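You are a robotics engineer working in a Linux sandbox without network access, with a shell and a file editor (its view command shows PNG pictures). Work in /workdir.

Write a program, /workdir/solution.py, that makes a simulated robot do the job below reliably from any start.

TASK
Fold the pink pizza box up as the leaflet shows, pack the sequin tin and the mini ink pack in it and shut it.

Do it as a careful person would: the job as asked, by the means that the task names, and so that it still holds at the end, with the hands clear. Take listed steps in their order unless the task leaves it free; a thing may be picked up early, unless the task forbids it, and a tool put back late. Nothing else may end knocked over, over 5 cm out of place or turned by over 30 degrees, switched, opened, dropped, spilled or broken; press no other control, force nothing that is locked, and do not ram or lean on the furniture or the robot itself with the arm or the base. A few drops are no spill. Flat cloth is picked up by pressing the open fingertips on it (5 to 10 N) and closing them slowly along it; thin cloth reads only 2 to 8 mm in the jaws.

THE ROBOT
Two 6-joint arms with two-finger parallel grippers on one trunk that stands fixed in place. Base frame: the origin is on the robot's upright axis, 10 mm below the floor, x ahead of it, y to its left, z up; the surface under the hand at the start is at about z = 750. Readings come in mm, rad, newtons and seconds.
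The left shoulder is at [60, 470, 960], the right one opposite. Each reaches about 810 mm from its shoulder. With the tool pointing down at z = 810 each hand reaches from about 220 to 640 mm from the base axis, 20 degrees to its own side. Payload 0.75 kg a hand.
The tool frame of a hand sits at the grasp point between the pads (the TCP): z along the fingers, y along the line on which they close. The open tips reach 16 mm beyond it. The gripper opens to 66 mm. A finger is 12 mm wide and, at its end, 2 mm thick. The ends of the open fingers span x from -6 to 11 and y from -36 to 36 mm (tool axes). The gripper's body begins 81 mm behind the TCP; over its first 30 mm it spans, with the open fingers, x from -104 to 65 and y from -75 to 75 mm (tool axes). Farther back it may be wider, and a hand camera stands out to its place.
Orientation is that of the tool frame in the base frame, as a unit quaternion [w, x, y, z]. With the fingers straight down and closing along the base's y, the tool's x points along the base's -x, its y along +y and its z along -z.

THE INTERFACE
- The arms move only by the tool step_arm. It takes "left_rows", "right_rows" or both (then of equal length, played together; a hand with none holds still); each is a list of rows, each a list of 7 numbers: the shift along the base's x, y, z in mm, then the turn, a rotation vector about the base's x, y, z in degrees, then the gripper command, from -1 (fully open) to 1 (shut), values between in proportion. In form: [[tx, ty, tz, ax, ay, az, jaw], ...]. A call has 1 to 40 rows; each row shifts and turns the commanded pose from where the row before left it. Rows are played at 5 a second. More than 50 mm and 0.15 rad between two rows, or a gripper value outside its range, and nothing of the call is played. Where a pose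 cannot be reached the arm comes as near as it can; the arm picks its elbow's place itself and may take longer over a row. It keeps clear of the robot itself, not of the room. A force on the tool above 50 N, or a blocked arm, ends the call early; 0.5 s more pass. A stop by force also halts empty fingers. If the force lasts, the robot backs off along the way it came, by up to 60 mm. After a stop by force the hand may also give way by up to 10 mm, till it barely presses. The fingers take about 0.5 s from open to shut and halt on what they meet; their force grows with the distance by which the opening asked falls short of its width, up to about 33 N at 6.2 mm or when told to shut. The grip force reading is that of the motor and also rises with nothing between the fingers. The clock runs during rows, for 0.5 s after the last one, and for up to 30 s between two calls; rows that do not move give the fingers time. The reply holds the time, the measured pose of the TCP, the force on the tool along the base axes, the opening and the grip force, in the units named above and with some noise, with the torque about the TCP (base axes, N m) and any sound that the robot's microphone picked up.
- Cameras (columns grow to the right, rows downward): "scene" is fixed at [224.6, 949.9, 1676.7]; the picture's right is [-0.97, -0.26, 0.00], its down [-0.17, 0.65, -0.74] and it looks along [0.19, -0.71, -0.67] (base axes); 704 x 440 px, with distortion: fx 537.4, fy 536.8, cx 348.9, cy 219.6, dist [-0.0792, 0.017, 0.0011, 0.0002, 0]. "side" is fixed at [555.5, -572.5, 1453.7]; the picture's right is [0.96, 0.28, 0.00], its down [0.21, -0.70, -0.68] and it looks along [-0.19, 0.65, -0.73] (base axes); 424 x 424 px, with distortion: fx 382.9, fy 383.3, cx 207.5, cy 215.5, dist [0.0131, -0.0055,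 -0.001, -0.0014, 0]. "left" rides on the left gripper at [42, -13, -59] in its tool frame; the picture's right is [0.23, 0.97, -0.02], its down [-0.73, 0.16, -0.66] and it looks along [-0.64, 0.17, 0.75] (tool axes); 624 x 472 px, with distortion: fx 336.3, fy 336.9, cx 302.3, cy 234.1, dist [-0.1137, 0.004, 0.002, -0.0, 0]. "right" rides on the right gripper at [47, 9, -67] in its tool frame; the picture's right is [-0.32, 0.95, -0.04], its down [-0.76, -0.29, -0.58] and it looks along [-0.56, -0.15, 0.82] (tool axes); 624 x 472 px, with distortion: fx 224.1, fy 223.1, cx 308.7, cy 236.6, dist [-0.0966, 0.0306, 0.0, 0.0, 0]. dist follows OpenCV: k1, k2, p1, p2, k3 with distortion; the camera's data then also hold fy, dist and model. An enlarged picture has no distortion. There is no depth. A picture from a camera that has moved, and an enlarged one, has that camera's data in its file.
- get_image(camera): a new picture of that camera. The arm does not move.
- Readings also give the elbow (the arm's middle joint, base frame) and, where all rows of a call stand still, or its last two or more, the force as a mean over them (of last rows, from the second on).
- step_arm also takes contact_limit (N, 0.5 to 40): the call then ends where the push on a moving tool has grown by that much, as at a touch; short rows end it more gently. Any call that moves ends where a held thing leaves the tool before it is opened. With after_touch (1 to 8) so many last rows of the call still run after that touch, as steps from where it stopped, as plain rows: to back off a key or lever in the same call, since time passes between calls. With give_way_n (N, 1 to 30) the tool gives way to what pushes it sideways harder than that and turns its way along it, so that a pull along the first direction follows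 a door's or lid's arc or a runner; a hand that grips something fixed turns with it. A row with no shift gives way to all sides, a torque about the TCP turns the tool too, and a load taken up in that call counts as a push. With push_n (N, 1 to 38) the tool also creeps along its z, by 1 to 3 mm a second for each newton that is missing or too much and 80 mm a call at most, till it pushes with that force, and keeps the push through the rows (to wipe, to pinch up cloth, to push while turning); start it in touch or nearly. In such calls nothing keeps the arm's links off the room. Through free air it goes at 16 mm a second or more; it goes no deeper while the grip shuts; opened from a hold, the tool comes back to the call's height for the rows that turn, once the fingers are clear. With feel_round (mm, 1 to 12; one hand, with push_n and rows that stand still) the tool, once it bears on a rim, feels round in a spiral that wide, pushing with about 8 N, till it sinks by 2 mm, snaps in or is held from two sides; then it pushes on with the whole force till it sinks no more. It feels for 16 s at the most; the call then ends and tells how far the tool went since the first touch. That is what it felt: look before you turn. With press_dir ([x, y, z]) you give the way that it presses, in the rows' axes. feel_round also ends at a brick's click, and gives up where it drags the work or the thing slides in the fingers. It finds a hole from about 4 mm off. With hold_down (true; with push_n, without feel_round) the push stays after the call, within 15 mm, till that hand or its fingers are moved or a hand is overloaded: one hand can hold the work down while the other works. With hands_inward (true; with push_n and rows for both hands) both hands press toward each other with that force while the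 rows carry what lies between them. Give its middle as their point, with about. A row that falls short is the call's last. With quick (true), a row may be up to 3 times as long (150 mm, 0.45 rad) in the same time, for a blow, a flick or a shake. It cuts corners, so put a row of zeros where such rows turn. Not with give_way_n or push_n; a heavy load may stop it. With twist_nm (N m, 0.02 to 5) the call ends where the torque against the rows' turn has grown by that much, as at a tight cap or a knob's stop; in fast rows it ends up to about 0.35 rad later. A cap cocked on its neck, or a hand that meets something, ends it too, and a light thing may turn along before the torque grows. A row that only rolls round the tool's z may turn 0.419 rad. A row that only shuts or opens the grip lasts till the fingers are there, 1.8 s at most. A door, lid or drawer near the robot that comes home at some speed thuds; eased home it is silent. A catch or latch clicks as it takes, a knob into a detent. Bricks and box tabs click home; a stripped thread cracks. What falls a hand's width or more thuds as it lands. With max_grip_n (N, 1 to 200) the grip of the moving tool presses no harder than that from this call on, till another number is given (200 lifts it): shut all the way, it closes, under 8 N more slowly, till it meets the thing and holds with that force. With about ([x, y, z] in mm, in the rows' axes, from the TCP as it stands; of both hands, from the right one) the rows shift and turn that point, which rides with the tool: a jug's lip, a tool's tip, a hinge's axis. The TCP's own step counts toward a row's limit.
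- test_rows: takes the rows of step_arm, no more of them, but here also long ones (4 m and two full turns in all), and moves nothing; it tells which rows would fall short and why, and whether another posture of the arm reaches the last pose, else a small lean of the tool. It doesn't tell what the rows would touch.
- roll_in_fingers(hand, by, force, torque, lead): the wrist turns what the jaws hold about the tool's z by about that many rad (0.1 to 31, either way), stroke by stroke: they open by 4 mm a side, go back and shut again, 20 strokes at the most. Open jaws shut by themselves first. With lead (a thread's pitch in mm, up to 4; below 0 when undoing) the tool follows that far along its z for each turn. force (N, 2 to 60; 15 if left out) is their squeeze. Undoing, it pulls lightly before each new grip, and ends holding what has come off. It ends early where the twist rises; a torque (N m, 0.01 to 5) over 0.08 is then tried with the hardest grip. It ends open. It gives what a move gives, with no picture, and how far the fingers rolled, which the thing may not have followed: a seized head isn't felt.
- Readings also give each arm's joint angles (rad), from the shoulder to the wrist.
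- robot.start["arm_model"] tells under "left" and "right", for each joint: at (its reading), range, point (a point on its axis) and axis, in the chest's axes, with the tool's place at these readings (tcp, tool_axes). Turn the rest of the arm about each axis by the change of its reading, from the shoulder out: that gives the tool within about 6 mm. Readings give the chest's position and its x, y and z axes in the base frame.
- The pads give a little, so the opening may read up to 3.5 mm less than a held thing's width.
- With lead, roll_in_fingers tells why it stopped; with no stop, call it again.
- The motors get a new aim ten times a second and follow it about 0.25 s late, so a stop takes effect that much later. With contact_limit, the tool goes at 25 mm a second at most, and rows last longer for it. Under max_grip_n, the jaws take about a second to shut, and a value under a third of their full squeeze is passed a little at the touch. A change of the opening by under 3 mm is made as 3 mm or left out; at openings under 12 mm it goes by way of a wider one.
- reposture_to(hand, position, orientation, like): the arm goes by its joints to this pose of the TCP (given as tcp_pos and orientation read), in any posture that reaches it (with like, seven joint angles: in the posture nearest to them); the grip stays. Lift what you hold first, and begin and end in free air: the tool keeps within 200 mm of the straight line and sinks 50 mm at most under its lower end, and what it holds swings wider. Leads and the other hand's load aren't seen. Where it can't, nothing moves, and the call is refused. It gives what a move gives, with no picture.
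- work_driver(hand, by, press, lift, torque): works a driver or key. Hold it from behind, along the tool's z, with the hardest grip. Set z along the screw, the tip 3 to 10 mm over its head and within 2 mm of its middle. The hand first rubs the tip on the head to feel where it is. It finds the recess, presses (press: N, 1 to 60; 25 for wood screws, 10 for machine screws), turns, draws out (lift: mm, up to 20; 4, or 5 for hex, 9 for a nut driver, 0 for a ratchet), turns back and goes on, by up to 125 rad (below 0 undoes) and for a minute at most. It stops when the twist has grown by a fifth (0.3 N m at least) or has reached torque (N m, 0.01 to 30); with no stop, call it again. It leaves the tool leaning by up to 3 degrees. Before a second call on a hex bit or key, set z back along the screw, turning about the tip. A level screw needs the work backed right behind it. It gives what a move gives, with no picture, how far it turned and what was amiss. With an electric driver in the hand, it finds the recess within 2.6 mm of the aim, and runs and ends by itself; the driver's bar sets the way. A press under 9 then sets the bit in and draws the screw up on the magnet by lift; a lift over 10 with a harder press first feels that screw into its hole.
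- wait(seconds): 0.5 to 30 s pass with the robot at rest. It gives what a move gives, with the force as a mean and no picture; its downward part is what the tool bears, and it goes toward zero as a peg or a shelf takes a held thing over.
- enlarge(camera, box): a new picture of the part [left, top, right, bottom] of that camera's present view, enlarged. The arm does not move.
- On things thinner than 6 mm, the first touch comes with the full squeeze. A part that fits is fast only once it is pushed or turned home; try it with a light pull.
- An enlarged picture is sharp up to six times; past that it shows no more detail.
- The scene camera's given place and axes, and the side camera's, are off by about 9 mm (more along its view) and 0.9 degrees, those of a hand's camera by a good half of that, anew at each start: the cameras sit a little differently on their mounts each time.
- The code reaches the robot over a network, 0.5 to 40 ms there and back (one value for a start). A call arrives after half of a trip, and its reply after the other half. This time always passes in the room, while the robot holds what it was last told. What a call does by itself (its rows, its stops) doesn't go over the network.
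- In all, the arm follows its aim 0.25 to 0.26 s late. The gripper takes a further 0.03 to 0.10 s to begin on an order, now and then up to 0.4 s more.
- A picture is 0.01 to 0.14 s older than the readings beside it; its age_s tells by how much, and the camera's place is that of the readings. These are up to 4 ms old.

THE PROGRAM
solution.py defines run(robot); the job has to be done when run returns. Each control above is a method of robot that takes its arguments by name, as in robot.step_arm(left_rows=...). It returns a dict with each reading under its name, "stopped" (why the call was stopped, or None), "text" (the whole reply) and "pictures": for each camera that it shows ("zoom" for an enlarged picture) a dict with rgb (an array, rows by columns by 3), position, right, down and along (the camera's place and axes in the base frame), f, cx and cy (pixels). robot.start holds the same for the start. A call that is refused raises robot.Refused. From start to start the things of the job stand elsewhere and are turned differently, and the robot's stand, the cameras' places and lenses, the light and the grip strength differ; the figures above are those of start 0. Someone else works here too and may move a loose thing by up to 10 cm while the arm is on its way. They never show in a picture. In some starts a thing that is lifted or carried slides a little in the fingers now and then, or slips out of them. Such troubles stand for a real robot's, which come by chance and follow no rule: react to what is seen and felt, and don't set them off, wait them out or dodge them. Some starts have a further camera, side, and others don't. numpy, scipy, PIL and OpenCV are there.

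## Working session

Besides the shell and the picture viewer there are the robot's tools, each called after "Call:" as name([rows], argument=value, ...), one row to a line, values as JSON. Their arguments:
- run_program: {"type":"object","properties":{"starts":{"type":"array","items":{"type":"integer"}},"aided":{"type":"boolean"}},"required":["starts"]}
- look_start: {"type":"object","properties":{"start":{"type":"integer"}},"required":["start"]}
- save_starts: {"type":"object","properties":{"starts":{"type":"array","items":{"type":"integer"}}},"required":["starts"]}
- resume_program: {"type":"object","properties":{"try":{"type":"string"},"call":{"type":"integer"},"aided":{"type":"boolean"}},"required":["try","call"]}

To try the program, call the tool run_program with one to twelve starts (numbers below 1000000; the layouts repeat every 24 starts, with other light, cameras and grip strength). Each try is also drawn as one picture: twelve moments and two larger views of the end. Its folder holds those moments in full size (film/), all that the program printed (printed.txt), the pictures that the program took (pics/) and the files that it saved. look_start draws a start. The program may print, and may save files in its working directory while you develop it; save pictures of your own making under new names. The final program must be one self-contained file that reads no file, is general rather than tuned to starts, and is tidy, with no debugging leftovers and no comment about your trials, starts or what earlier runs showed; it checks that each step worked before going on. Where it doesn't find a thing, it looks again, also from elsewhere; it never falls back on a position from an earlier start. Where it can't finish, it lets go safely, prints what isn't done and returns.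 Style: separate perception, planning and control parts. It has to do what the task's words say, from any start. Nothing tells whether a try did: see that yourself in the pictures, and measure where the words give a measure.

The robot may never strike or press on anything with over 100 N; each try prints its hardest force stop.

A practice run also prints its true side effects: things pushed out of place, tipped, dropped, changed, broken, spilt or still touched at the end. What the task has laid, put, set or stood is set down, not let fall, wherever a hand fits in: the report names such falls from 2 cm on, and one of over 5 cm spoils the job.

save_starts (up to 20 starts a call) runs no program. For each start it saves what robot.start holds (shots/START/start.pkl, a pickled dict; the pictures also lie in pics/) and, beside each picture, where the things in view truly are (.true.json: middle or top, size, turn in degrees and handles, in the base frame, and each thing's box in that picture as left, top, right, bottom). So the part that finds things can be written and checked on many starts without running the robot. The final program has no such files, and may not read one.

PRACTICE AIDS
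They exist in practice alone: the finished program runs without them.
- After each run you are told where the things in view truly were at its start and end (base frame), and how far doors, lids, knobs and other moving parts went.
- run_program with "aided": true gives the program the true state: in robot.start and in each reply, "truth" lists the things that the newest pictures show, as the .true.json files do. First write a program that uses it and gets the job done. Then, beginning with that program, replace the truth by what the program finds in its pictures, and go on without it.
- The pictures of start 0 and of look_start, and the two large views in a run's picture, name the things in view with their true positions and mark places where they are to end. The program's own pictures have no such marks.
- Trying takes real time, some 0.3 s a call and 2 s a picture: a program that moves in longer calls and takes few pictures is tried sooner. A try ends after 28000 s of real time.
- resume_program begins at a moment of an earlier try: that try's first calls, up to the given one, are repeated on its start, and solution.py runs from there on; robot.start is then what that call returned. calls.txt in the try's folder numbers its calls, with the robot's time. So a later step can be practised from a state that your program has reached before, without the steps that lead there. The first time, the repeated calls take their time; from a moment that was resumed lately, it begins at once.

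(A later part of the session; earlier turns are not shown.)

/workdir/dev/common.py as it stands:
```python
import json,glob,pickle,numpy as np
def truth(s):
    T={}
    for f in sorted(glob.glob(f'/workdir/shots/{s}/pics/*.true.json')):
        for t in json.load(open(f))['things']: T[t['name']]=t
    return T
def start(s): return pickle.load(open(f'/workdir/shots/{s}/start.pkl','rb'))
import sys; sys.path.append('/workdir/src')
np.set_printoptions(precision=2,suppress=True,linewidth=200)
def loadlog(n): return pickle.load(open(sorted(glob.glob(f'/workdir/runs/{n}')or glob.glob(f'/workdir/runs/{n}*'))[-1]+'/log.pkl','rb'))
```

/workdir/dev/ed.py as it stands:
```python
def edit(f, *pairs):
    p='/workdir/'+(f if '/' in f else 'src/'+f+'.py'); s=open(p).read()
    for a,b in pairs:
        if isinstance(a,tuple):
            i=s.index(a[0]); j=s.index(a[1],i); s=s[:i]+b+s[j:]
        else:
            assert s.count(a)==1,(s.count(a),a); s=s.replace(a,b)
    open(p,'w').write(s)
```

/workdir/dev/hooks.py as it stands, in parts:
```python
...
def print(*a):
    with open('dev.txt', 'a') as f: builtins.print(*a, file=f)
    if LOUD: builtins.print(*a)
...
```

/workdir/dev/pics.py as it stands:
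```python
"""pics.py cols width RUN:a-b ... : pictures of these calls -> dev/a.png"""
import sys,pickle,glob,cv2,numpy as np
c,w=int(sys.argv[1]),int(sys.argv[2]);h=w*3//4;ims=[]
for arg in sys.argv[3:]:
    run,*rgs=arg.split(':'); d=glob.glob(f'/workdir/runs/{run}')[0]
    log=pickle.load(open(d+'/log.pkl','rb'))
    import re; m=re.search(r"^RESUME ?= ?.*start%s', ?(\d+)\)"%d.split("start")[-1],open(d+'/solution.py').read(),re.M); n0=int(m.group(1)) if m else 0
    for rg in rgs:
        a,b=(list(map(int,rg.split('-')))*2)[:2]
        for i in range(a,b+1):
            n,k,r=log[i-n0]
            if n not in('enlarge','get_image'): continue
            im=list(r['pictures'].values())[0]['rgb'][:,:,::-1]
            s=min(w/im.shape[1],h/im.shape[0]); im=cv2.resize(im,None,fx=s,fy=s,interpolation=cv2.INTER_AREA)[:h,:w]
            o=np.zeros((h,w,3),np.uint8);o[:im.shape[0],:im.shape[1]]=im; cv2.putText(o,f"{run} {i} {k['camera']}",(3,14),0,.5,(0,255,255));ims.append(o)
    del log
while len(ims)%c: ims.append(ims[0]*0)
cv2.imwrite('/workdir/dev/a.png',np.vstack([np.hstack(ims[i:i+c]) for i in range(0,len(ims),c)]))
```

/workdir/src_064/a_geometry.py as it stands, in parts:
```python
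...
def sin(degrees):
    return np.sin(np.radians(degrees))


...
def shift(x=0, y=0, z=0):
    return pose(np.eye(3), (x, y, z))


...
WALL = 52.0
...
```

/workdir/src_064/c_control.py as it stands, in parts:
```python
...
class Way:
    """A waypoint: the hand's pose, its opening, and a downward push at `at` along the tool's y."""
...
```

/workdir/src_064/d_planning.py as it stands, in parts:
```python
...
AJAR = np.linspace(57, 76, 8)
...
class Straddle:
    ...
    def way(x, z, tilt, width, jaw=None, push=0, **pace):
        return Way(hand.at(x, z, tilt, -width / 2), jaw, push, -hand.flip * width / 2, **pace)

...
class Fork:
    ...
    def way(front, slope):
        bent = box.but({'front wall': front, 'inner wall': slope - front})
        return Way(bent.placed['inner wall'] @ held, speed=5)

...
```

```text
truly, at the start (base frame, mm): pink pizza box middle [442.0, 195.0, 738.0], turned 25.0 degrees; sequin tin middle [430.0, -89.0, 752.0], turned -102.0 degrees; pink pizza box inside top [442.0, 196.0, 739.0], turned 25.0 degrees; mini ink pack middle [407.0, -179.0, 754.0], turned -147.0 degrees; small project board middle [416.0, -126.0, 741.0], turned 175.0 degrees; pink pizza box left side middle [345.0, 150.0, 738.0], turned to -0.0 degrees (shut 90.0, open 0.0); pink pizza box left back ear middle [307.0, 232.0, 738.0], turned to 0.0 degrees (shut 90.0, open 0.0); pink pizza box left front ear middle [384.0, 67.0, 738.0], turned to -0.0 degrees (shut 90.0, open 0.0); pink pizza box back wall middle [404.0, 277.0, 738.0], turned to -0.0 degrees (shut 90.0, open 0.0); pink pizza box left lid wing middle [278.0, 318.0, 738.0], turned to 0.0 degrees (shut 90.0, open 0.0); pink pizza box front wall middle [480.0, 113.0, 738.0], turned to -0.0 degrees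 (shut 90.0, open 0.0); pink pizza box lid middle [367.0, 356.0, 738.0], turned to 0.0 degrees (shut 90.0, open 0.0); pink pizza box wall top middle [492.0, 87.0, 738.0], turned to -0.0 degrees (shut 90.0, open 0.0); pink pizza box inner wall middle [504.0, 62.0, 738.0], turned to -0.0 degrees (shut 90.0, open 0.0); pink pizza box right side middle [539.0, 240.0, 738.0], turned to -0.0 degrees (shut 90.0, open 0.0); pink pizza box right back ear middle [501.0, 322.0, 738.0], turned to 0.0 degrees (shut 90.0, open 0.0)
truly, at the end (base frame, mm): pink pizza box middle [378.0, 101.0, 738.0], turned -6.0 degrees; sequin tin middle [410.0, 105.0, 747.0], turned -103.0 degrees; pink pizza box inside top [378.0, 103.0, 739.0], turned -6.0 degrees; mini ink pack middle [346.0, 107.0, 748.0], turned 84.0 degrees; small project board middle [416.0, -126.0, 741.0], turned 175.0 degrees; pink pizza box left back ear middle [332.0, 169.0, 764.0], turned to 89.5 degrees (shut 90.0, open 0.0); pink pizza box back wall middle [385.0, 167.0, 764.0], turned to 87.8 degrees (shut 90.0, open 0.0); pink pizza box wall top middle [371.0, 39.0, 790.0], turned to 95.6 degrees (shut 90.0, open 0.0); pink pizza box lid middle [378.0, 107.0, 787.0], turned to 95.0 degrees (shut 90.0, open 0.0); pink pizza box right back ear middle [437.0, 158.0, 764.0], turned to 89.5 degrees (shut 90.0, open 0.0); teal dotty washi roll middle [566.0, -413.0, 744.0], turned -73.0 degrees; purple dotty washi roll middle [523.0, -465.0, 744.0], turned -5.0 degrees; pink pizza box front wall middle [371.0, 37.0, 764.0], turned to 89.5 degrees (shut 90.0, open 0.0); pink pizza box left lid wing middle [301.0, 113.0, 767.0], turned to 90.3 degrees (shut 90.0, open 0.0); pink pizza box inner wall middle [371.0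, 42.0, 764.0], turned to 83.6 degrees (shut 90.0, open 0.0); pink pizza box left front ear middle [320.0, 45.0, 764.0], turned to 89.6 degrees (shut 90.0, open 0.0)
truly, parts that move: pink pizza box left side turns from 90 (shut) to 0 (open) degrees: -0 at the start, -0 to 135.7 on the way, 89.8 at the end; pink pizza box left back ear turns from 90 (shut) to 0 (open) degrees: 0 at the start, 0 to 147.8 on the way, 89.5 at the end; pink pizza box left front ear turns from 90 (shut) to 0 (open) degrees: -0 at the start, -0.4 to 148.7 on the way, 89.6 at the end; pink pizza box back wall turns from 90 (shut) to 0 (open) degrees: -0 at the start, -1 to 90.5 on the way, 87.8 at the end; pink pizza box left lid wing turns from 90 (shut) to 0 (open) degrees: 0 at the start, 0 to 151.6 on the way, 90.3 at the end; pink pizza box front wall turns from 90 (shut) to 0 (open) degrees: -0 at the start, -2.8 to 90.5 on the way, 89.5 at the end; pink pizza box lid turns from 90 (shut) to 0 (open) degrees: 0 at the start, -4.5 to 95 on the way, 95 at the end; pink pizza box wall top turns from 90 (shut) to 0 (open) degrees: -0 at the start, -4.5 to 96.9 on the way, 95.6 at the end
DONE

start 23: the program ran to its end; ended at 1460 s after 775 calls; force stops 0; side effects: none; picture: runs/064_start23/film.png
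truly, at the start (base frame, mm): pink pizza box middle [368.0, 176.0, 732.0], turned -6.0 degrees; sequin tin middle [513.0, -149.0, 746.0], turned -173.0 degrees; pink pizza box inside top [368.0, 178.0, 733.0], turned -6.0 degrees; mini ink pack middle [452.0, -231.0, 747.0], turned 13.0 degrees; small project board middle [485.0, -190.0, 735.0], turned 122.0 degrees; pink pizza box back wall middle [377.0, 267.0, 732.0], turned to -0.0 degrees (shut 90.0, open 0.0); pink pizza box right side middle [474.0, 166.0, 732.0], turned to -0.0 degrees (shut 90.0, open 0.0); pink pizza box front wall middle [359.0, 86.0, 732.0], turned to -0.0 degrees (shut 90.0, open 0.0); pink pizza box left side middle [261.0, 187.0, 732.0], turned to -0.0 degrees (shut 90.0, open 0.0); pink pizza box right back ear middle [483.0, 256.0, 732.0], turned to 0.0 degrees (shut 90.0, open 0.0); pink pizza box left back ear middle [270.0, 277.0, 732.0], turned to 0.0 degrees (shut 90.0, open 0.0); pink pizza box wall top middle [356.0, 58.0, 732.0], turned to -0.0 degrees (shut 90.0, open 0.0); pink pizza box inner wall middle [353.0, 30.0, 732.0], turned to -0.0 degrees (shut 90.0, open 0.0); pink pizza box right front ear middle [465.0, 75.0, 732.0], turned to -0.0 degrees (shut 90.0, open 0.0); pink pizza box left front ear middle [253.0, 96.0, 732.0], turned to -0.0 degrees (shut 90.0, open 0.0); pink pizza box lid middle [385.0, 353.0, 732.0], turned to 0.0 degrees (shut 90.0, open 0.0)
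truly, at the end (base frame, mm): pink pizza box middle [400.0, 250.0, 732.0], turned -5.0 degrees; sequin tin middle [513.0, -149.0, 746.0], turned -173.0 degrees; pink pizza box inside top [401.0, 252.0, 733.0], turned -5.0 degrees; mini ink pack middle [452.0, -231.0, 747.0], turned 13.0 degrees; pink pizza box lid middle [415.0, 427.0, 732.0], turned to 0.0 degrees (shut 90.0, open 0.0); pink pizza box lid flap middle [421.0, 510.0, 732.0], turned to 0.1 degrees (shut 90.0, open 0.0); pink pizza box left back ear middle [345.0, 319.0, 763.0], turned to 85.9 degrees (shut 90.0, open 0.0); small project board middle [485.0, -190.0, 735.0], turned 122.0 degrees; pink pizza box left lid wing middle [318.0, 439.0, 732.0], turned to 1.0 degrees (shut 90.0, open 0.0); pink pizza box right back ear middle [465.0, 308.0, 763.0], turned to 89.3 degrees (shut 90.0, open 0.0); pink pizza box right lid wing middle [512.0, 423.0, 732.0], turned to 0.6 degrees (shut 90.0, open 0.0); pink pizza box back wall middle [408.0, 341.0, 732.0], turned to 0.2 degrees (shut 90.0, open 0.0); purple dotty washi roll middle [483.0, -462.0, 738.0], turned -25.0 degrees; pink pizza box left side middle [313.0, 257.0, 757.0], turned to 76.1 degrees (shut 90.0, open 0.0); pink pizza box right side middle [487.0, 244.0, 757.0], turned to 76.9 degrees (shut 90.0, open 0.0); teal dotty washi roll middle [557.0, -446.0, 738.0], turned -129.0 degrees
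truly, parts that move: pink pizza box back wall turns from 90 (shut) to 0 (open) degrees: -0 at the start, -1.2 to 0.9 on the way, 0.2 at the end; pink pizza box right side turns from 90 (shut) to 0 (open) degrees: -0 at the start, -0 to 136.9 on the way, 76.9 at the end; pink pizza box front wall turns from 90 (shut) to 0 (open) degrees: -0 at the start, -2.6 to 0.8 on the way, -0.4 at the end; pink pizza box left side turns from 90 (shut) to 0 (open) degrees: -0 at the start, -0 to 135.1 on the way, 76.1 at the end; pink pizza box right back ear turns from 90 (shut) to 0 (open) degrees: 0 at the start, 0 to 150.6 on the way, 89.3 at the end; pink pizza box left back ear turns from 90 (shut) to 0 (open) degrees: 0 at the start, 0 to 145.3 on the way, 85.9 at the end; pink pizza box wall top turns from 90 (shut) to 0 (open) degrees: -0 at the start, -2.5 to 1.1 on the way, -1.1 at the end; pink pizza box inner wall turns from 90 (shut) to 0 (open) degrees: -0 at the start, -0 to 3.4 on the way, 3.4 at the end
FAILED raise_front_wall the front wall does not come up

start 3: the program ran to its end; ended at 1676 s after 794 calls; force stops 3, the hardest at 50 N; side effects: none; picture: runs/064_start3/film.png
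truly, at the start (base frame, mm): pink pizza box middle [261.0, 257.0, 744.0], turned -8.0 degrees; sequin tin middle [439.0, -166.0, 760.0], turned -95.0 degrees; pink pizza box inside top [261.0, 258.0, 745.0], turned -8.0 degrees; mini ink pack middle [380.0, -105.0, 760.0], turned 153.0 degrees; pizza box leaflet middle [625.0, 293.0, 876.0], turned -80.0 degrees; pink pizza box right back ear middle [380.0, 330.0, 744.0], turned to 0.0 degrees (shut 90.0, open 0.0); pink pizza box right lid wing middle [384.0, 422.0, 744.0], turned to 0.0 degrees (shut 90.0, open 0.0); pink pizza box right side middle [367.0, 241.0, 744.0], turned to -0.0 degrees (shut 90.0, open 0.0); small project board middle [415.0, -117.0, 747.0], turned 46.0 degrees; pink pizza box lid middle [287.0, 433.0, 744.0], turned to 0.0 degrees (shut 90.0, open 0.0); pink pizza box back wall middle [274.0, 347.0, 744.0], turned to -0.0 degrees (shut 90.0, open 0.0); pink pizza box lid flap middle [299.0, 515.0, 744.0], turned to 0.0 degrees (shut 90.0, open 0.0); pink pizza box right front ear middle [353.0, 151.0, 744.0], turned to -0.0 degrees (shut 90.0, open 0.0); pink pizza box inner wall middle [239.0, 112.0, 744.0], turned to -0.0 degrees (shut 90.0, open 0.0); pink pizza box wall top middle [243.0, 139.0, 744.0], turned to -0.0 degrees (shut 90.0, open 0.0); pink pizza box left lid wing middle [192.0, 451.0, 744.0], turned to 0.0 degrees (shut 90.0, open 0.0)
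truly, at the end (base frame, mm): pink pizza box middle [371.0, 126.0, 744.0], turned -5.0 degrees; sequin tin middle [402.0, 132.0, 753.0], turned -97.0 degrees; pink pizza box inside top [371.0, 127.0, 745.0], turned -5.0 degrees; mini ink pack middle [338.0, 132.0, 754.0], turned 85.0 degrees; pink pizza box left lid wing middle [310.0, 305.0, 778.0], turned to 91.4 degrees (shut 90.0, open 0.0); pink pizza box lid flap middle [393.0, 356.0, 764.0], turned to 81.2 degrees (shut 90.0, open 0.0); purple dotty washi roll middle [366.0, -410.0, 750.0], turned 1.0 degrees; pink pizza box right lid wing middle [463.0, 290.0, 778.0], turned to 93.5 degrees (shut 90.0, open 0.0); pink pizza box lid middle [386.0, 289.0, 760.0], turned to -54.5 degrees (shut 90.0, open 0.0); small project board middle [415.0, -117.0, 747.0], turned 46.0 degrees; teal dotty washi roll middle [440.0, -427.0, 750.0], turned -131.0 degrees; pink pizza box back wall middle [379.0, 210.0, 761.0], turned to 39.0 degrees (shut 90.0, open 0.0); pink pizza box left back ear middle [324.0, 194.0, 770.0], turned to 86.8 degrees (shut 90.0, open 0.0); pink pizza box right back ear middle [430.0, 184.0, 770.0], turned to 86.8 degrees (shut 90.0, open 0.0); pizza box leaflet middle [635.0, 294.0, 876.0], turned -83.0 degrees; pink pizza box left side middle [290.0, 133.0, 770.0], turned to 89.8 degrees (shut 90.0, open 0.0)
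truly, parts that move: pink pizza box right back ear turns from 90 (shut) to 0 (open) degrees: 0 at the start, 0 to 144.7 on the way, 86.8 at the end; pink pizza box right lid wing turns from 90 (shut) to 0 (open) degrees: 0 at the start, 0 to 156.3 on the way, 93.5 at the end; pink pizza box right side turns from 90 (shut) to 0 (open) degrees: -0 at the start, -0 to 136.6 on the way, 89.8 at the end; pink pizza box lid turns from 90 (shut) to 0 (open) degrees: 0 at the start, -63.3 to 0.2 on the way, -54.5 at the end; pink pizza box back wall turns from 90 (shut) to 0 (open) degrees: -0 at the start, -1.1 to 82.5 on the way, 39 at the end; pink pizza box lid flap turns from 90 (shut) to 0 (open) degrees: 0 at the start, -31.7 to 100.6 on the way, 81.2 at the end; pink pizza box right front ear turns from 90 (shut) to 0 (open) degrees: -0 at the start, -0.5 to 149.5 on the way, 89.6 at the end; pink pizza box inner wall turns from 90 (shut) to 0 (open) degrees: -0 at the start, -4.3 to 129.7 on the way, 83 at the end
FAILED shut the lid does not stay shut

start 5: the program ran to its end; ended at 1312 s after 603 calls; force stops 0; side effects: none; picture: runs/064_start5/film.png
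truly, at the start (base frame, mm): pink pizza box middle [450.0, 36.0, 750.0], turned 37.0 degrees; sequin tin middle [299.0, -280.0, 766.0], turned 48.0 degrees; pink pizza box inside top [449.0, 37.0, 751.0], turned 37.0 degrees; mini ink pack middle [369.0, -191.0, 766.0], turned -1.0 degrees; pink pizza box left back ear middle [311.0, 43.0, 750.0], turned to 0.0 degrees (shut 90.0, open 0.0); pink pizza box left side middle [365.0, -29.0, 750.0], turned to -0.0 degrees (shut 90.0, open 0.0); pink pizza box back wall middle [395.0, 109.0, 750.0], turned to -0.0 degrees (shut 90.0, open 0.0); small project board middle [343.0, -245.0, 753.0], turned -45.0 degrees; pink pizza box left lid wing middle [263.0, 122.0, 750.0], turned to 0.0 degrees (shut 90.0, open 0.0); pink pizza box left front ear middle [421.0, -101.0, 750.0], turned to -0.0 degrees (shut 90.0, open 0.0); pink pizza box lid middle [342.0, 178.0, 750.0], turned to 0.0 degrees (shut 90.0, open 0.0); pink pizza box front wall middle [505.0, -36.0, 750.0], turned to -0.0 degrees (shut 90.0, open 0.0); pink pizza box wall top middle [522.0, -58.0, 750.0], turned to -0.0 degrees (shut 90.0, open 0.0); pink pizza box right back ear middle [481.0, 173.0, 750.0], turned to 0.0 degrees (shut 90.0, open 0.0); pink pizza box right side middle [535.0, 101.0, 750.0], turned to -0.0 degrees (shut 90.0, open 0.0); pink pizza box inner wall middle [539.0, -81.0, 750.0], turned to -0.0 degrees (shut 90.0, open 0.0)
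truly, at the end (base frame, mm): pink pizza box middle [364.0, 133.0, 750.0], turned -13.0 degrees; sequin tin middle [396.0, 134.0, 760.0], turned 50.0 degrees; pink pizza box inside top [364.0, 134.0, 751.0], turned -13.0 degrees; mini ink pack middle [332.0, 143.0, 760.0], turned -102.0 degrees; small project board middle [343.0, -245.0, 753.0], turned -45.0 degrees; pink pizza box back wall middle [378.0, 197.0, 776.0], turned to 87.8 degrees (shut 90.0, open 0.0); pink pizza box left back ear middle [326.0, 206.0, 776.0], turned to 89.5 degrees (shut 90.0, open 0.0); pink pizza box lid middle [365.0, 138.0, 799.0], turned to 95.0 degrees (shut 90.0, open 0.0); teal dotty washi roll middle [356.0, -524.0, 757.0], turned -149.0 degrees; pink pizza box right back ear middle [429.0, 182.0, 775.0], turned to 89.6 degrees (shut 90.0, open 0.0); pink pizza box left lid wing middle [288.0, 153.0, 780.0], turned to 88.6 degrees (shut 90.0, open 0.0); pink pizza box left side middle [285.0, 151.0, 776.0], turned to 89.8 degrees (shut 90.0, open 0.0); pink pizza box right lid wing middle [440.0, 119.0, 780.0], turned to 89.0 degrees (shut 90.0, open 0.0); pink pizza box right side middle [442.0, 115.0, 776.0], turned to 91.4 degrees (shut 90.0, open 0.0); pink pizza box wall top middle [350.0, 72.0, 802.0], turned to 95.8 degrees (shut 90.0, open 0.0); grey tub middle [650.0, -278.0, 789.0], turned -97.0 degrees
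truly, parts that move: pink pizza box left back ear turns from 90 (shut) to 0 (open) degrees: 0 at the start, 0 to 147.8 on the way, 89.5 at the end; pink pizza box left side turns from 90 (shut) to 0 (open) degrees: -0 at the start, -0 to 136.5 on the way, 89.8 at the end; pink pizza box back wall turns from 90 (shut) to 0 (open) degrees: -0 at the start, -1.2 to 90.6 on the way, 87.8 at the end; pink pizza box left lid wing turns from 90 (shut) to 0 (open) degrees: 0 at the start, 0 to 153.1 on the way, 88.6 at the end; pink pizza box left front ear turns from 90 (shut) to 0 (open) degrees: -0 at the start, -0.9 to 147 on the way, 89.6 at the end; pink pizza box lid turns from 90 (shut) to 0 (open) degrees: 0 at the start, -3.6 to 95.1 on the way, 95 at the end; pink pizza box front wall turns from 90 (shut) to 0 (open) degrees: -0 at the start, -5.4 to 90.9 on the way, 89.5 at the end; pink pizza box wall top turns from 90 (shut) to 0 (open) degrees: -0 at the start, -4.7 to 97 on the way, 95.8 at the end
DONE
```

```bash
cd /workdir; cp -r src src_064; for s in 10 21; do echo == $s; grep -v "look q" runs/064_start$s/dev.txt | cut -c1-110 | head -48; done
```

```text
== 10
68  item ST [0.72, 0.85] err 5.0 0.7 2.6 w-1.2 in box 38 -374 26
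68  item MIP [0.88, 0.86] err 3.2 -0.4 1.6 w-0.0 in box 25 -283 26
[69 survey done]
76 pinch -2.4 e 4 1 -1 F23 w52.2/16 B 309 172 -5 
77 peak e 0 7 -4 F23 w45.3/0 B 304 174 -5 
92 pinch -2.7 e 4 1 -1 F24 w47.8/10 B 304 172 -5 
93 peak e 1 3 -2 F24 w47.8/10 B 301 173 -4 RS43
109 crease right side e 1 -0 -1 F12 w2.5/8 B 296 174 -5 RS92
123 crease right side e 3 -3 2 F5 w0.7/33 B 300 170 -3 t2 RS136
136 crease right side e 2 -1 1 F5 w0.7/33 B 303 174 -4 t1 RS136
  move to 446 220 4
162 pinch -2.4 e 3 0 -1 F25 w45.8/13 B 441 217 2 
163 peak e 3 -0 -5 F25 w39.3/0 B 440 217 1 
178 pinch -2.7 e 6 -2 -1 F33 w46.0/7 B 440 217 1 
179 peak e 4 -1 -5 F28 w41.4/0 B 440 216 1 
194 pinch -3.0 e 6 -1 -1 F30 w43.2/0 B 444 218 3 
208 pinch -2.3 e 5 -1 -1 F30 w46.0/10 B 438 221 1 
209 peak e 5 -1 -5 F29 w40.2/0 B 438 221 1 
224 pinch -2.6 e 6 -2 -1 F29 w46.0/5 B 437 219 0 
225 peak e 5 -1 -5 F29 w41.6/0 B 438 219 0 
240 pinch -2.9 e 7 -0 -1 F31 w41.9/0 B 442 213 -5 
254 pinch -2.2 e 4 -1 -1 F29 w46.7/13 B 436 219 -6 
255 peak e 4 -0 -5 F27 w40.2/0 B 435 219 -6 
270 pinch -2.5 e 5 -1 -1 F30 w45.3/7 B 433 219 -7 
271 peak e 4 -1 -5 F26 w40.5/0 B 434 219 -7 
286 pinch -2.8 e 7 -1 -1 F31 w42.1/0 B 433 219 -7 
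300 pinch -2.1 e 5 -1 -1 F31 w45.5/14 B 424 222 -9 
301 peak e 4 -1 -6 F27 w39.1/0 B 423 222 -9 
316 pinch -2.4 e 6 -0 -1 F32 w46.0/13 B 421 223 -9 
317 peak e 5 -1 -5 F25 w39.3/0 B 419 223 -9 
  move to 446 220 4
FAULT 344 stopped in row 6 (left hand): the force on the tool passed its limit at 57 N (the readings
Trying again: stopped in row 6 (left hand): the force on the tool passed its limit at 57 N (the readings are f
364 pinch -2.7 e 7 -2 -1 F35 w44.2/2 B 436 214 1 
378 pinch -2.0 e 3 -0 -1 F28 w46.0/10 B 431 217 0 
379 peak e 3 -0 -5 F26 w40.7/0 B 431 217 0 
394 pinch -2.3 e 4 -0 -1 F26 w45.3/9 B 430 218 1 
395 peak e 2 0 -5 F25 w40.0/0 B 430 218 1 
410 pinch -2.6 e 5 -1 -1 F28 w45.3/4 B 436 221 3 
411 peak e 4 -1 -5 F29 w41.2/0 B 436 221 3 
426 pinch -2.9 e 6 -0 -1 F31 w43.5/4 B 437 224 5 
427 peak e 5 -0 -5 F26 w39.3/0 B 437 224 5 
442 pinch -3.2 e 7 -1 -1 F31 w43.5/0 B 447 227 7 
FAILED fold_side_walls the left side does not stay up
== 21
68  item ST [0.83, 0.87] err -0.4 0.8 2.2 w-1.5 in box 45 -274 26
68  item MIP [0.84, 0.85] err 1.3 1.0 2.9 w-0.4 in box 40 -374 27
[69 survey done]
  move to 338 160 7
88 pinch -2.4 e 3 1 0 F22 w49.9/13 B 341 160 7 
89 peak e -2 7 -4 F25 w42.5/0 B 338 160 7 
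104 pinch -2.7 e 3 2 0 F23 w48.0/10 B 339 159 8 
105 peak e -3 5 -4 F25 w41.5/0 B 336 160 9 RS5
120 pinch -3.0 e 5 1 1 F23 w49.6/7 B 338 160 9 
121 peak e 0 2 -1 F27 w49.0/10 B 335 159 10 RS47
FAULT 123 stopped in row 3 (left hand): the held thing left the tool; the commanded pose is now the 
140 crease right side e 1 -1 2 F11 w2.8/6 B 329 158 9 RS91
154 crease right side e 1 1 1 F4 w0.9/25 B 331 158 11 t2 RS136
167 crease right side e 2 -1 2 F4 w0.9/25 B 336 158 11 t1 RS137
  move to 434 160 20
193 pinch -2.4 e 4 -0 0 F28 w47.7/7 B 431 157 19 
194 peak e 2 -0 -4 F26 w41.9/0 B 431 157 18 
209 pinch -2.7 e 6 -0 1 F33 w44.0/0 B 432 159 20 
223 pinch -2.0 e 3 -0 1 F30 w48.7/13 B 431 164 19 
224 peak e -1 -1 -4 F24 w40.6/0 B 430 164 19 
239 pinch -2.3 e 5 -0 0 F31 w47.4/7 B 439 163 19 
240 peak e 1 -0 -4 F28 w40.6/0 B 439 163 19 
255 pinch -2.6 e 6 0 1 F29 w44.6/2 B 440 163 19 
269 pinch -1.9 e 4 -1 0 F26 w48.0/10 B 437 170 19 
270 peak e 2 -2 -4 F23 w41.2/0 B 437 170 19 
285 pinch -2.2 e 4 -1 1 F31 w47.7/8 B 436 169 18 
286 peak e 3 -2 -4 F25 w41.5/0 B 436 169 18 
301 pinch -2.5 e 6 -1 0 F31 w44.6/5 B 436 168 17 
302 peak e 4 -1 -5 F24 w39.4/0 B 436 168 17 
317 pinch -2.8 e 7 -1 1 F29 w45.3/2 B 440 172 18 
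331 pinch -2.1 e 4 -1 0 F27 w47.7/10 B 438 180 17 
332 peak e 2 -1 -4 F24 w40.9/0 B 437 180 17 
347 pinch -2.4 e 5 -0 1 F27 w48.0/7 B 436 180 16 
348 peak e 3 -1 -3 F23 w41.9/0 B 436 180 16 
363 pinch -2.7 e 6 -0 1 F32 w46.5/7 B 435 181 16 
364 peak e 3 -0 -4 F26 w40.0/0 B 435 180 16 
379 pinch -3.0 e 7 -0 1 F30 w41.9/0 B 436 185 18 
393 pinch -2.3 e 5 -1 0 F29 w46.5/8 B 433 193 18 
394 peak e 3 -1 -4 F23 w40.6/0 B 433 193 17 
409 pinch -2.6 e 7 -0 0 F32 w45.0/4 B 431 194 18 
410 peak e 5 -1 -4 F26 w39.1/0 B 431 194 17 
425 pinch -2.9 e 8 -0 1 F29 w44.0/1 B 436 201 20 
439 pinch -2.2 e 4 -1 1 F27 w46.2/10 B 431 208 19 
440 peak e 2 -1 -4 F23 w39.1/0 B 430 209 19 
455 pinch -2.5 e 7 -0 1 F30 w44.6/5 B 427 206 18 
456 peak e 5 -1 -4 F24 w39.1/0 B 427 207 18 
FAILED fold_side_walls the left side does not stay up
```

```bash
cd /workdir; echo == 23; grep -v "look q" runs/064_start23/dev.txt | cut -c1-110; echo == 3; sed -n '/fold_back_wall done/,$p' runs/064_start3/dev.txt | cut -c1-150
```

```text
== 23
72  item ST [0.84, 0.16, -0.2, 0.87] err 0.2 -0.9 1.2 w-1.8 in box 177 -310 22
72  item MIP [0.56, 0.87, 0.17, 0.83] err 0.2 -0.3 0.7 w0.2 in box 125 -397 24
[73 survey done]
  move to 326 200 -6
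  move to 326 200 -6
  move to 326 200 -6
  move to 326 200 -6
128 pinch -2.4 e 1 -0 1 F23 w47.3/13 B 362 180 -6 
129 peak e -5 3 -4 F21 w41.2/0 B 360 180 -5 RS3
  move to 326 200 -5
  move to 326 200 -5
  move to 326 200 -5
  move to 326 200 -5
192 pinch -2.7 e 4 -0 1 F21 w46.5/13 B 359 180 -3 
193 peak e -3 2 -4 F20 w40.5/0 B 357 180 -3 
  move to 326 200 -3
  move to 326 200 -3
  move to 326 200 -3
  move to 326 200 -3
256 pinch -3.0 e 4 -0 1 F23 w47.7/13 B 355 182 -3 t1 RS2
257 peak e 1 1 0 F25 w47.5/13 B 353 182 -2 RS43
  move to 326 200 -2
  move to 326 200 -2
  move to 326 200 -2
  margins 53 2 39
309 crease right side e 4 0 3 F11 w0.8/33 B 353 182 -2 RS100
323 crease right side e 2 1 -2 F4 w0.8/33 B 353 183 0 RS137
  move to 434 180 12
349 pinch -2.4 e 6 0 2 F34 w46.9/3 B 434 180 12 
363 pinch -1.7 e 3 -1 1 F36 w48.3/10 B 433 183 11 
364 peak e -0 1 -3 F30 w42.4/0 B 433 183 11 LS11
379 pinch -2.0 e 3 0 1 F36 w49.0/20 B 432 183 11 t3 LS4
380 peak e 3 1 1 F37 w48.1/13 B 433 183 11 LS43
396 crease left side e 0 -0 -1 F11 w2.7/6 B 443 186 11 t1 LS91
410 crease left side e 1 -1 -1 F15 w0.8/33 B 441 187 11 t1 LS135
[417 fold_side_walls done]
  move to 398 220 -4
443 crease right front ear e 0 -2 -2 F6 w0.9/32 B 403 219 -4 RS82 RFE148
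458 crease left front ear e 1 -1 -1 F11 w0.9/33 B 402 219 -4 FW-3 LS81 LFE148
473 crease right back ear e 0 0 -1 F12 w0.8/33 B 403 219 -4 t1 RBE151
488 crease left back ear e 3 1 -0 F4 w0.9/33 B 404 219 -4 t1 FW1 LS85 LBE145
[497 fold_ears done]
504 pinch -2.4 e 2 0 1 F22 w43.3/9 B 404 218 -5 
505 peak e -0 -1 -4 F25 w38.0/0 B 404 218 -5 RFE94
520 pinch -2.7 e 2 1 2 F27 w43.1/3 B 404 218 -4 
521 peak e 1 -1 -3 F25 w39.3/0 B 404 218 -4 LS78
536 pinch -3.0 e 5 -0 1 F26 w40.9/0 B 405 218 -4 
550 pinch -2.3 e 2 1 1 F26 w43.5/9 B 404 222 -4 
551 peak e -1 0 -4 F25 w38.2/0 B 404 222 -4 
566 pinch -2.6 e 2 0 0 F28 w42.0/4 B 404 223 -4 
567 peak e -0 -0 -4 F24 w38.0/0 B 404 223 -4 
582 pinch -2.9 e 4 0 1 F27 w43.3/6 B 404 222 -4 
583 peak e 1 -1 -3 F26 w38.8/0 B 404 222 -4 
598 pinch -3.2 e 6 0 2 F28 w41.6/0 B 404 223 -4 
612 pinch -2.5 e 3 0 1 F26 w46.0/10 B 403 229 -5 
613 peak e -3 2 -3 F28 w40.5/0 B 402 230 -4 LS81 LFE94
628 pinch -2.8 e 4 -0 1 F26 w43.9/5 B 401 230 -4 
629 peak e -0 -0 -2 F33 w39.3/0 B 401 230 -4 LFE92
644 pinch -3.1 e 3 0 1 F28 w43.5/8 B 403 229 -4 
645 peak e -1 -1 -3 F29 w37.8/0 B 403 229 -4 LFE91
660 pinch -3.3 e 5 -0 1 F28 w41.2/0 B 403 229 -4 
674 pinch -2.6 e 4 -0 1 F26 w43.5/5 B 402 237 -4 
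675 peak e 2 -0 -3 F24 w39.5/0 B 402 237 -4 LFE91
690 pinch -2.9 e 4 0 1 F28 w43.3/1 B 402 237 -4 
704 pinch -2.2 e 2 -0 1 F24 w46.0/10 B 401 243 -5 
705 peak e -1 1 -3 F28 w40.3/0 B 401 243 -5 
720 pinch -2.5 e 3 0 2 F28 w44.5/6 B 400 243 -5 
721 peak e 2 -1 -3 F27 w39.9/0 B 400 243 -5 LFE91
736 pinch -2.8 e 5 -1 1 F26 w44.1/8 B 400 244 -4 
737 peak e 2 -1 -3 F25 w39.0/0 B 400 244 -4 
752 pinch -3.1 e 3 -0 1 F26 w44.1/6 B 402 243 -4 
753 peak e 1 -0 -3 F25 w39.7/0 B 402 243 -4 LFE91
768 pinch -3.3 e 5 0 1 F25 w41.2/0 B 402 243 -4 LFE88
FAILED raise_front_wall the front wall does not come up
== 3
[478 fold_back_wall done]
492 crease right lid wing e 4 2 0 F4 w1.9/33 B 345 148 13 t1 WT93 IW88 BW38 L-10 LF-30 RLW149
502  look q0.69 2s B 345 146 13 BW35 L-7 LF1 RLW89 | err L+5 LF-6 
515 crease right lid wing e 4 -1 1 F5 w1.3/33 B 346 145 11 t1 WT97 IW84 L-10 LF-25 RLW156
525  look q0.72 2s B 345 144 12 L-7 LF0 RBE87 RLW94 | err L+5 LF-7 
  move to 374 140 -12
537  look q0.80 1s B 378 136 -12  | err  
550 crease left lid wing e -1 -0 -1 F10 w1.3/33 B 378 135 -12 t1 BW30 LF-24 LLW153
560  look q0.79 2s B 377 134 -12 LF1 LLW92 | err  
  move to 374 140 -4
572  look q0.80 1s B 377 137 -4  | err  
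579 crease lid flap e 2 0 1 F9 w0.6/33 B 382 140 -3 t12 L-3 LF94
585  look q0.79 2s B 377 137 -4 LF55 | err  
[585 fold_lid done]
591  item ST [0.86, 0.86] err 0.5 2.7 2.0 w-0.8 in box 83 -296 26
   seen 0.7 [-0.3 -0.3  0. ]
599 carry e 1 1 0 F9 w49.3/5 B 377 137 -4 
600 carry e 0 1 1 F11 w49.3/5 B 377 137 -4 
601 carry e -1 1 1 F12 w49.3/5 B 377 137 -4 
605 carry e -0 -1 -1 F23 w49.3/5 B 377 137 -4 
606 set e 0 5 9 F12 w49.3/5 B 377 137 -4 
613  look q0.74 1s B 376 135 -4  | err  
624  item ST [0.21, 0.89, 0.81, 0.02] err -0.3 0.5 2.0 w-0.6 in box 28 8 20
[624 pack TIN done]
630  item MIP [0.87, 0.88] err 0.0 2.5 1.2 w0.8 in box 17 -238 25
   seen 0.9 [ 0.9 -0.   0. ]
638 carry e 1 -1 -3 F3 w40.6/6 B 376 135 -4 
639 carry e 1 -2 1 F7 w40.6/5 B 376 135 -4 
640 carry e 1 -0 -0 F13 w40.6/6 B 376 135 -4 
644 carry e 0 -1 -0 F21 w40.6/6 B 376 135 -4 
645 set e 0 -1 -2 F20 w40.6/5 B 376 135 -4 
652  look q0.74 1s B 373 134 -5  | err  
659  item MIP [0.78, 0.88] err -1.0 1.9 1.4 w0.7 in box -34 5 19
[659 pack INK_PACK done]
674 over e 1 1 -1 F8 w65.9/0 B 373 133 -5 t1 BW42 L-60 LF101
695 down e 1 -0 0 F4 w65.9/0 B 372 132 -5 
695  right e 1 1 2 F11 w49.6/0 B 372 132 -5 
699 flap 90 78 95 41 40 70
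701 home e -5 0 -6 F5 w65.9/0 B 372 132 -5 BW37 L-51
710  look q0.71 8s B 372 132 -5 LF81 | err BW-32 L+44 LF+6 RLW+18 BAD
FAULT 722 stopped in row 5 (left hand): the force on the tool passed its limit at 50 N (the readings
Trying again: stopped in row 5 (left hand): the force on the tool passed its limit at 50 N (the readings are from after the stop); the commanded pose 
738  look q0.70 3s B 372 130 -5  | err BW-31 L+42 LF+9 LLW-4 RLW+19 BAD
FAULT 750 stopped in row 6 (left hand): the force on the tool passed its limit at 50 N (the readings
Trying again: stopped in row 6 (left hand): the force on the tool passed its limit at 50 N (the readings are from after the stop); the commanded pose 
766  look q0.71 3s B 371 128 -5 L-55 | err BW-26 L+35 LF+10 RLW+17 BAD
FAULT 778 stopped in row 6 (left hand): the force on the tool passed its limit at 50 N (the readings
Trying again: stopped in row 6 (left hand): the force on the tool passed its limit at 50 N (the readings are from after the stop); the commanded pose 
794  look q0.70 3s B 371 126 -5  | err BW-21 L+27 LF+9 RLW+18 BAD
FAILED shut the lid does not stay shut
```

```bash
cd /workdir/dev; python3 tips.py left BW,L,LF 064_start3:659-674; python3 tips.py right BW,L,LF 064_start3:659-674; for s in 13 14 16 17 19 20 22 5; do sed -n '/INK_PACK done/,$p' ../runs/064_start$s/dev.txt | tail -n +2 | grep -v "right e\|shut done" | cut -c1-90 | tr '\n' '|'; echo; done; python3 pics.py 2 600 064_start3:668-669
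```

```text
== 064_start3
666 tips -3.6 228.8 161.2 | -3.6 241.1 134.0 F 1 1 5 g0 BW31 L-6 LF55 t1 
667 tips -3.3 228.8 160.9 | -3.5 241.0 133.8 F 2 0 4 g0 BW31 L-6 LF55 t1 
670 tips -2.6 224.6 69.2 | -2.6 236.7 42.0 F -7 -1 6 g0 BW31 L-6 LF101 t1 
671 tips 2.4 80.8 100.9 | 1.8 108.2 52.4 F -1 0 -6 g0 BW44 L-63 LF101 t1 
672 tips 3.4 23.6 86.2 | 2.7 63.6 33.9 F 0 1 -6 g0 BW42 L-60 LF101 t1 
673 tips 3.6 20.4 83.2 | 3.1 63.3 33.2 F -1 -0 -6 g0 BW42 L-60 LF101 t1 
674 tips 2.0 19.2 80.1 | 1.3 65.0 32.8 F 0 1 -8 g0 BW42 L-60 LF101 t1 
== 064_start3
660 tips 25.0 -107.0 149.6 | -24.6 -107.5 149.4 F 8 10 -4 g0 BW31 L-6 LF55 t0 
661 tips 25.8 -107.1 149.6 | -23.8 -107.4 149.2 F 8 10 -6 g0 BW31 L-6 LF55 t0 
664 tips 23.1 -106.0 76.6 | -26.5 -106.9 76.5 F -4 -5 4 g0 BW31 L-6 LF55 t0 
665 tips 24.1 -48.7 57.5 | -25.5 -48.6 57.2 F 6 7 19 g0 BW31 L-6 LF55 t2 
713 over e -2 1 0 F6 w65.6/0 B 335 116 1 BW90 L55 LBE90|734 down e 1 1 -0 F6 w66.0/0 B 334 118 1 BW87 L80 LF95|738 flap 88 77 94 84 88 109|740 home e -1 4 -0 F9 w66.0/0 B 332 122 1 L95 LF85|749  look q0.73 6s B 331 122 1  | err  |
574 over e 1 -0 1 F5 w65.7/0 B 390 103 -6 BW90 L54|595 down e 0 0 -1 F6 w66.1/1 B 388 105 -5 BW87 L80 LF103|599 flap 90 77 96 124 130 163|601 home e 0 -1 -0 F9 w66.1/0 B 388 104 -5 L95 LF85|610  look q0.72 6s B 387 104 -5  | err  |
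601 over e 1 -1 3 F6 w65.8/0 B 369 115 -5 IW83 BW90 L54|622 down e -1 2 -3 F11 w66.0/1 B 369 119 -5 BW87 L82 LF94|626 flap 88 81 94 99 117 129|628 home e -1 0 -1 F13 w66.0/0 B 369 116 -6 L94 LF86|637  look q0.82 6s B 369 116 -6  | err LBE-5 RBE-5 |
507 over e 1 1 1 F6 w65.7/0 B 367 129 -12 t2 BW90 L54|528 down e 0 0 0 F6 w65.7/0 B 366 128 -13 BW87 L78 LF100|531 flap 88 77 94 23 23 61|533 home e 1 2 -0 F10 w65.9/1 B 365 131 -12 L95 LF85|541  look q0.69 4s B 365 131 -12  | err L-7 |
555 over e 0 -1 3 F6 w66.0/1 B 367 100 -6 BW90 L52 LBE90|576 down e -0 -1 1 F13 w66.0/1 B 368 102 -7 BW88 L77 LF107|580 flap 87 79 96 52 57 99|582 home e -2 2 -1 F13 w66.0/1 B 367 105 -6 L95 LF85|591  look q0.72 6s B 366 105 -6  | err  |
655 over e 2 2 0 F8 w65.6/0 B 365 105 -5 BW90 L54 LBE90|676 down e -1 1 -1 F12 w65.9/0 B 363 105 -5 BW87 L82 LF112|680 flap 88 81 95 126 120 146|682 home e 1 -5 0 F13 w65.9/1 B 365 101 -4 L94 LF85|691  look q0.81 6s B 365 101 -5  | err LBE-4 RBE-4 |
562 over e 3 4 1 F10 w65.5/0 B 384 104 -6 BW90 L55|583 down e -0 1 -0 F7 w65.8/1 B 380 104 -6 BW87 L82 LF112|587 flap 91 78 96 95 92 141|589 home e 1 -3 2 F13 w66.1/1 B 378 101 -6 L94 LF86|598  look q0.82 7s B 378 101 -6  | err LBE-5 RBE-4 |
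567 over e 2 4 3 F13 w65.4/0 B 366 138 -14 t1 WT97 IW83 BW91 L54|588 down e 0 -1 -1 F9 w65.9/1 B 364 132 -13 BW87 L81 LF121|592 flap 90 77 96 70 74 119|594 home e -0 2 0 F11 w65.9/1 B 364 133 -13 L95 LF85 LLW89 RLW89|603  look q0.81 6s B 364 133 -13  | err LBE-5 RBE-5 |
```

View /workdir/dev/a.png

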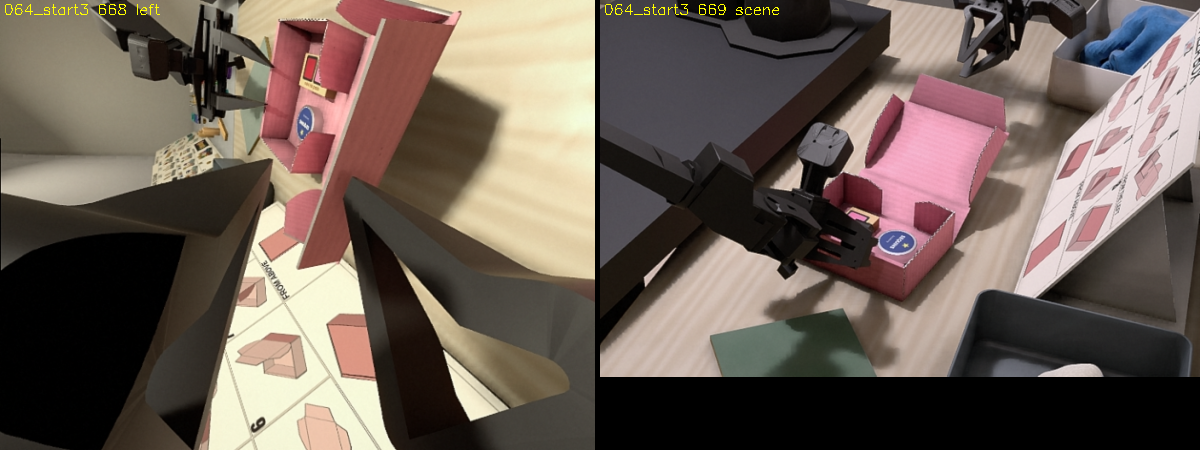

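```bash
cd /workdir/dev; cat > /tmp/e.py <<'E'
from ed import edit
edit('d_planning',
("""    bent = box['lid'] > 25
    near = 12 if bent else 52
""","""    wall, lid = box['back wall'], box['lid']
    bent = lid > 25
    first, near = (12, 12) if bent else (np.clip((62 - WALL * sin(wall)) / sin(max(wall + lid, 5)), 52, 98), 52)
"""),
("""    wall, lid = box['back wall'], box['lid']
    ready = way(wall, lid, near, 66, 12)
    up = [way(a, lid, near, lean) for a, lean in np.linspace((wall, 66), (90, 60), 8)]
""","""    ready = way(wall, lid, first, 66, 12)
    up = [way(a, lid, lever, lean) for a, lever, lean in np.linspace((wall, first, 66), (90, near, 60), 8)]
"""),
("[Way(ready.T @ shift(z=-75), ready.jaw)]","[Way(ready.T @ shift(z=-80), ready.jaw)]"),
("down = [way(a, bend) for a in AJAR]","down = [way(a, np.interp(a, (71, AJAR[-1]), (bend, 104))) for a in AJAR]"))
E
PYTHONPATH=. python3 /tmp/e.py
cat > pr.py <<'E'
import glob,re,sys
for d in sorted(sum([glob.glob('/workdir/runs/'+a) for a in sys.argv[1:]],[])):
    L=open(d+'/dev.txt').read().split('\n'); out=[]; stage='S'
    for i,l in enumerate(L):
        if 'fold_ears done' in l: stage='I'
        m=re.match(r'(\d+) pinch (\S+) e (\S+) (\S+) (\S+) F(\d+) w(\S+) B (\S+) (\S+) (\S+)( t\d)?',l)
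        if not m: continue
        nx=next(x for x in L[i+1:] if 'FAULT' not in x); p=re.match(r'\d+ peak e (\S+) (\S+) (\S+) F\d+ w(\S+)/(\d+) B \S+ \S+ \S+(.*)',nx)
        ok=p and int(p[5])>1
        out.append(f"{m[2]} x{m[3]} z{m[5]} F{m[6]} {m[7]}{m[11] or ''} "+('-' if not p else f'OK {p[4]}/{p[5]}{p[6]} @{m[8]},{m[9]},{m[10]}\n     ' if ok else f'no y{p[2]}{p[6].rstrip()}')+' |')
    print(d.split('/')[-1],'\n      ',*out[:9])
E
python3 pr.py '059*' '064_start1[3-9]' '064_start2[02]' '064_start[35]'
```

```text
059_start10 
      
059_start11 
      
059_start13 
      
059_start14 
      
059_start15 
      
059_start16 
      
059_start17 
      
059_start18 
      
059_start19 
      
059_start2 
      
059_start8 
      
059_start9 
      
064_start13 
       -2.4 x3 z0 F24 49.8/10 OK 49.2/12 RS43 @332,224,6
      | -2.4 x2 z0 F32 47.2/6 OK 47.0/6 LS42 @433,239,19
      | -2.4 x1 z-0 F22 46.8/5 OK 46.6/4 IW44 LS78 LFE97 @349,234,-7
      |
064_start14 
       -2.4 x1 z-0 F21 50.5/6 OK 49.4/7 RS44 @325,183,2
      | -2.4 x5 z1 F33 48.3/7 OK 47.9/6 LS42 @441,180,11
      | -2.4 x1 z-0 F24 48.6/13 no y-1 WT7 IW36 |
064_start16 
       -2.4 x2 z-1 F20 49.2/13 OK 48.2/10 RS43 @406,350,-40
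      | -2.4 x5 z-1 F32 46.0/8 OK 45.8/8 LS44 @442,337,2
      | -2.4 x4 z-0 F23 46.5/13 OK 46.5/10 IW42 LS78 LFE96 @431,275,-13
      |
064_start17 
       -2.4 x2 z-0 F22 48.1/10 OK 48.1/11 RS43 @315,162,-5
      | -2.4 x5 z-1 F27 47.5/8 OK 47.2/8 LS43 @426,174,19
      | -2.4 x3 z-0 F27 47.5/11 OK 47.0/17 IW43 LFE98 @394,210,4
      |
064_start19 
       -2.4 x5 z-1 F28 47.4/10 OK 47.2/10 LS42 @418,224,-17
      | -2.4 x4 z-0 F19 49.6/10 OK 48.2/8 RS43 @377,259,12
      | -2.4 x4 z-1 F23 45.4/8 OK 45.2/8 IW43 LS78 LFE95 @375,254,-5
      |
064_start20 
       -2.4 x4 z1 F24 48.9/16 no y4 | -2.7 x2 z0 F23 49.4/13 OK 48.6/11 RS43 @312,166,4
      | -2.4 x6 z0 F38 47.0/6 OK 47.0/6 LS43 @435,184,12
      | -2.4 x3 z1 F26 45.9/14 no y-2 LS75 LFE92 | -2.7 x2 z1 F26 44.6/8 no y-2 WT-3 IW4 RFE93 | -3.0 x2 z1 F25 47.0/10 OK 45.6/5 WT3 IW40 RFE94 @400,204,-9
      |
064_start22 
       -2.4 x4 z2 F33 49.8/13 OK 49.0/18 LS43 @441,195,25
      | -2.4 x4 z2 F22 48.2/14 OK 47.9/12 RS43 @380,224,12
      | -2.4 x3 z2 F29 47.3/13 OK 45.4/10 IW44 LFE96 @385,219,-3
      | -2.7 x3 z2 F28 46.2/16 t1 no y-2 FW0 WT-0 IW18 |
064_start3 
       -2.4 x4 z-0 F22 50.2/16 OK 48.0/8 RS43 @262,257,-8
      | -2.4 x6 z-1 F29 45.1/4 OK 44.8/3 LS43 @408,238,4
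      | -2.4 x3 z-0 F21 45.4/13 no y0 IW13 LFE89 RS81 |
064_start5 
       -2.4 x2 z-1 F29 47.7/10 OK 47.4/10 LS43 @426,52,37
      | -2.4 x1 z-0 F23 47.5/10 OK 47.4/9 RS43 @379,89,31
      | -2.4 x2 z-1 F30 46.7/13 OK 46.6/10 IW43 LFE96 @361,176,-4
      |
```

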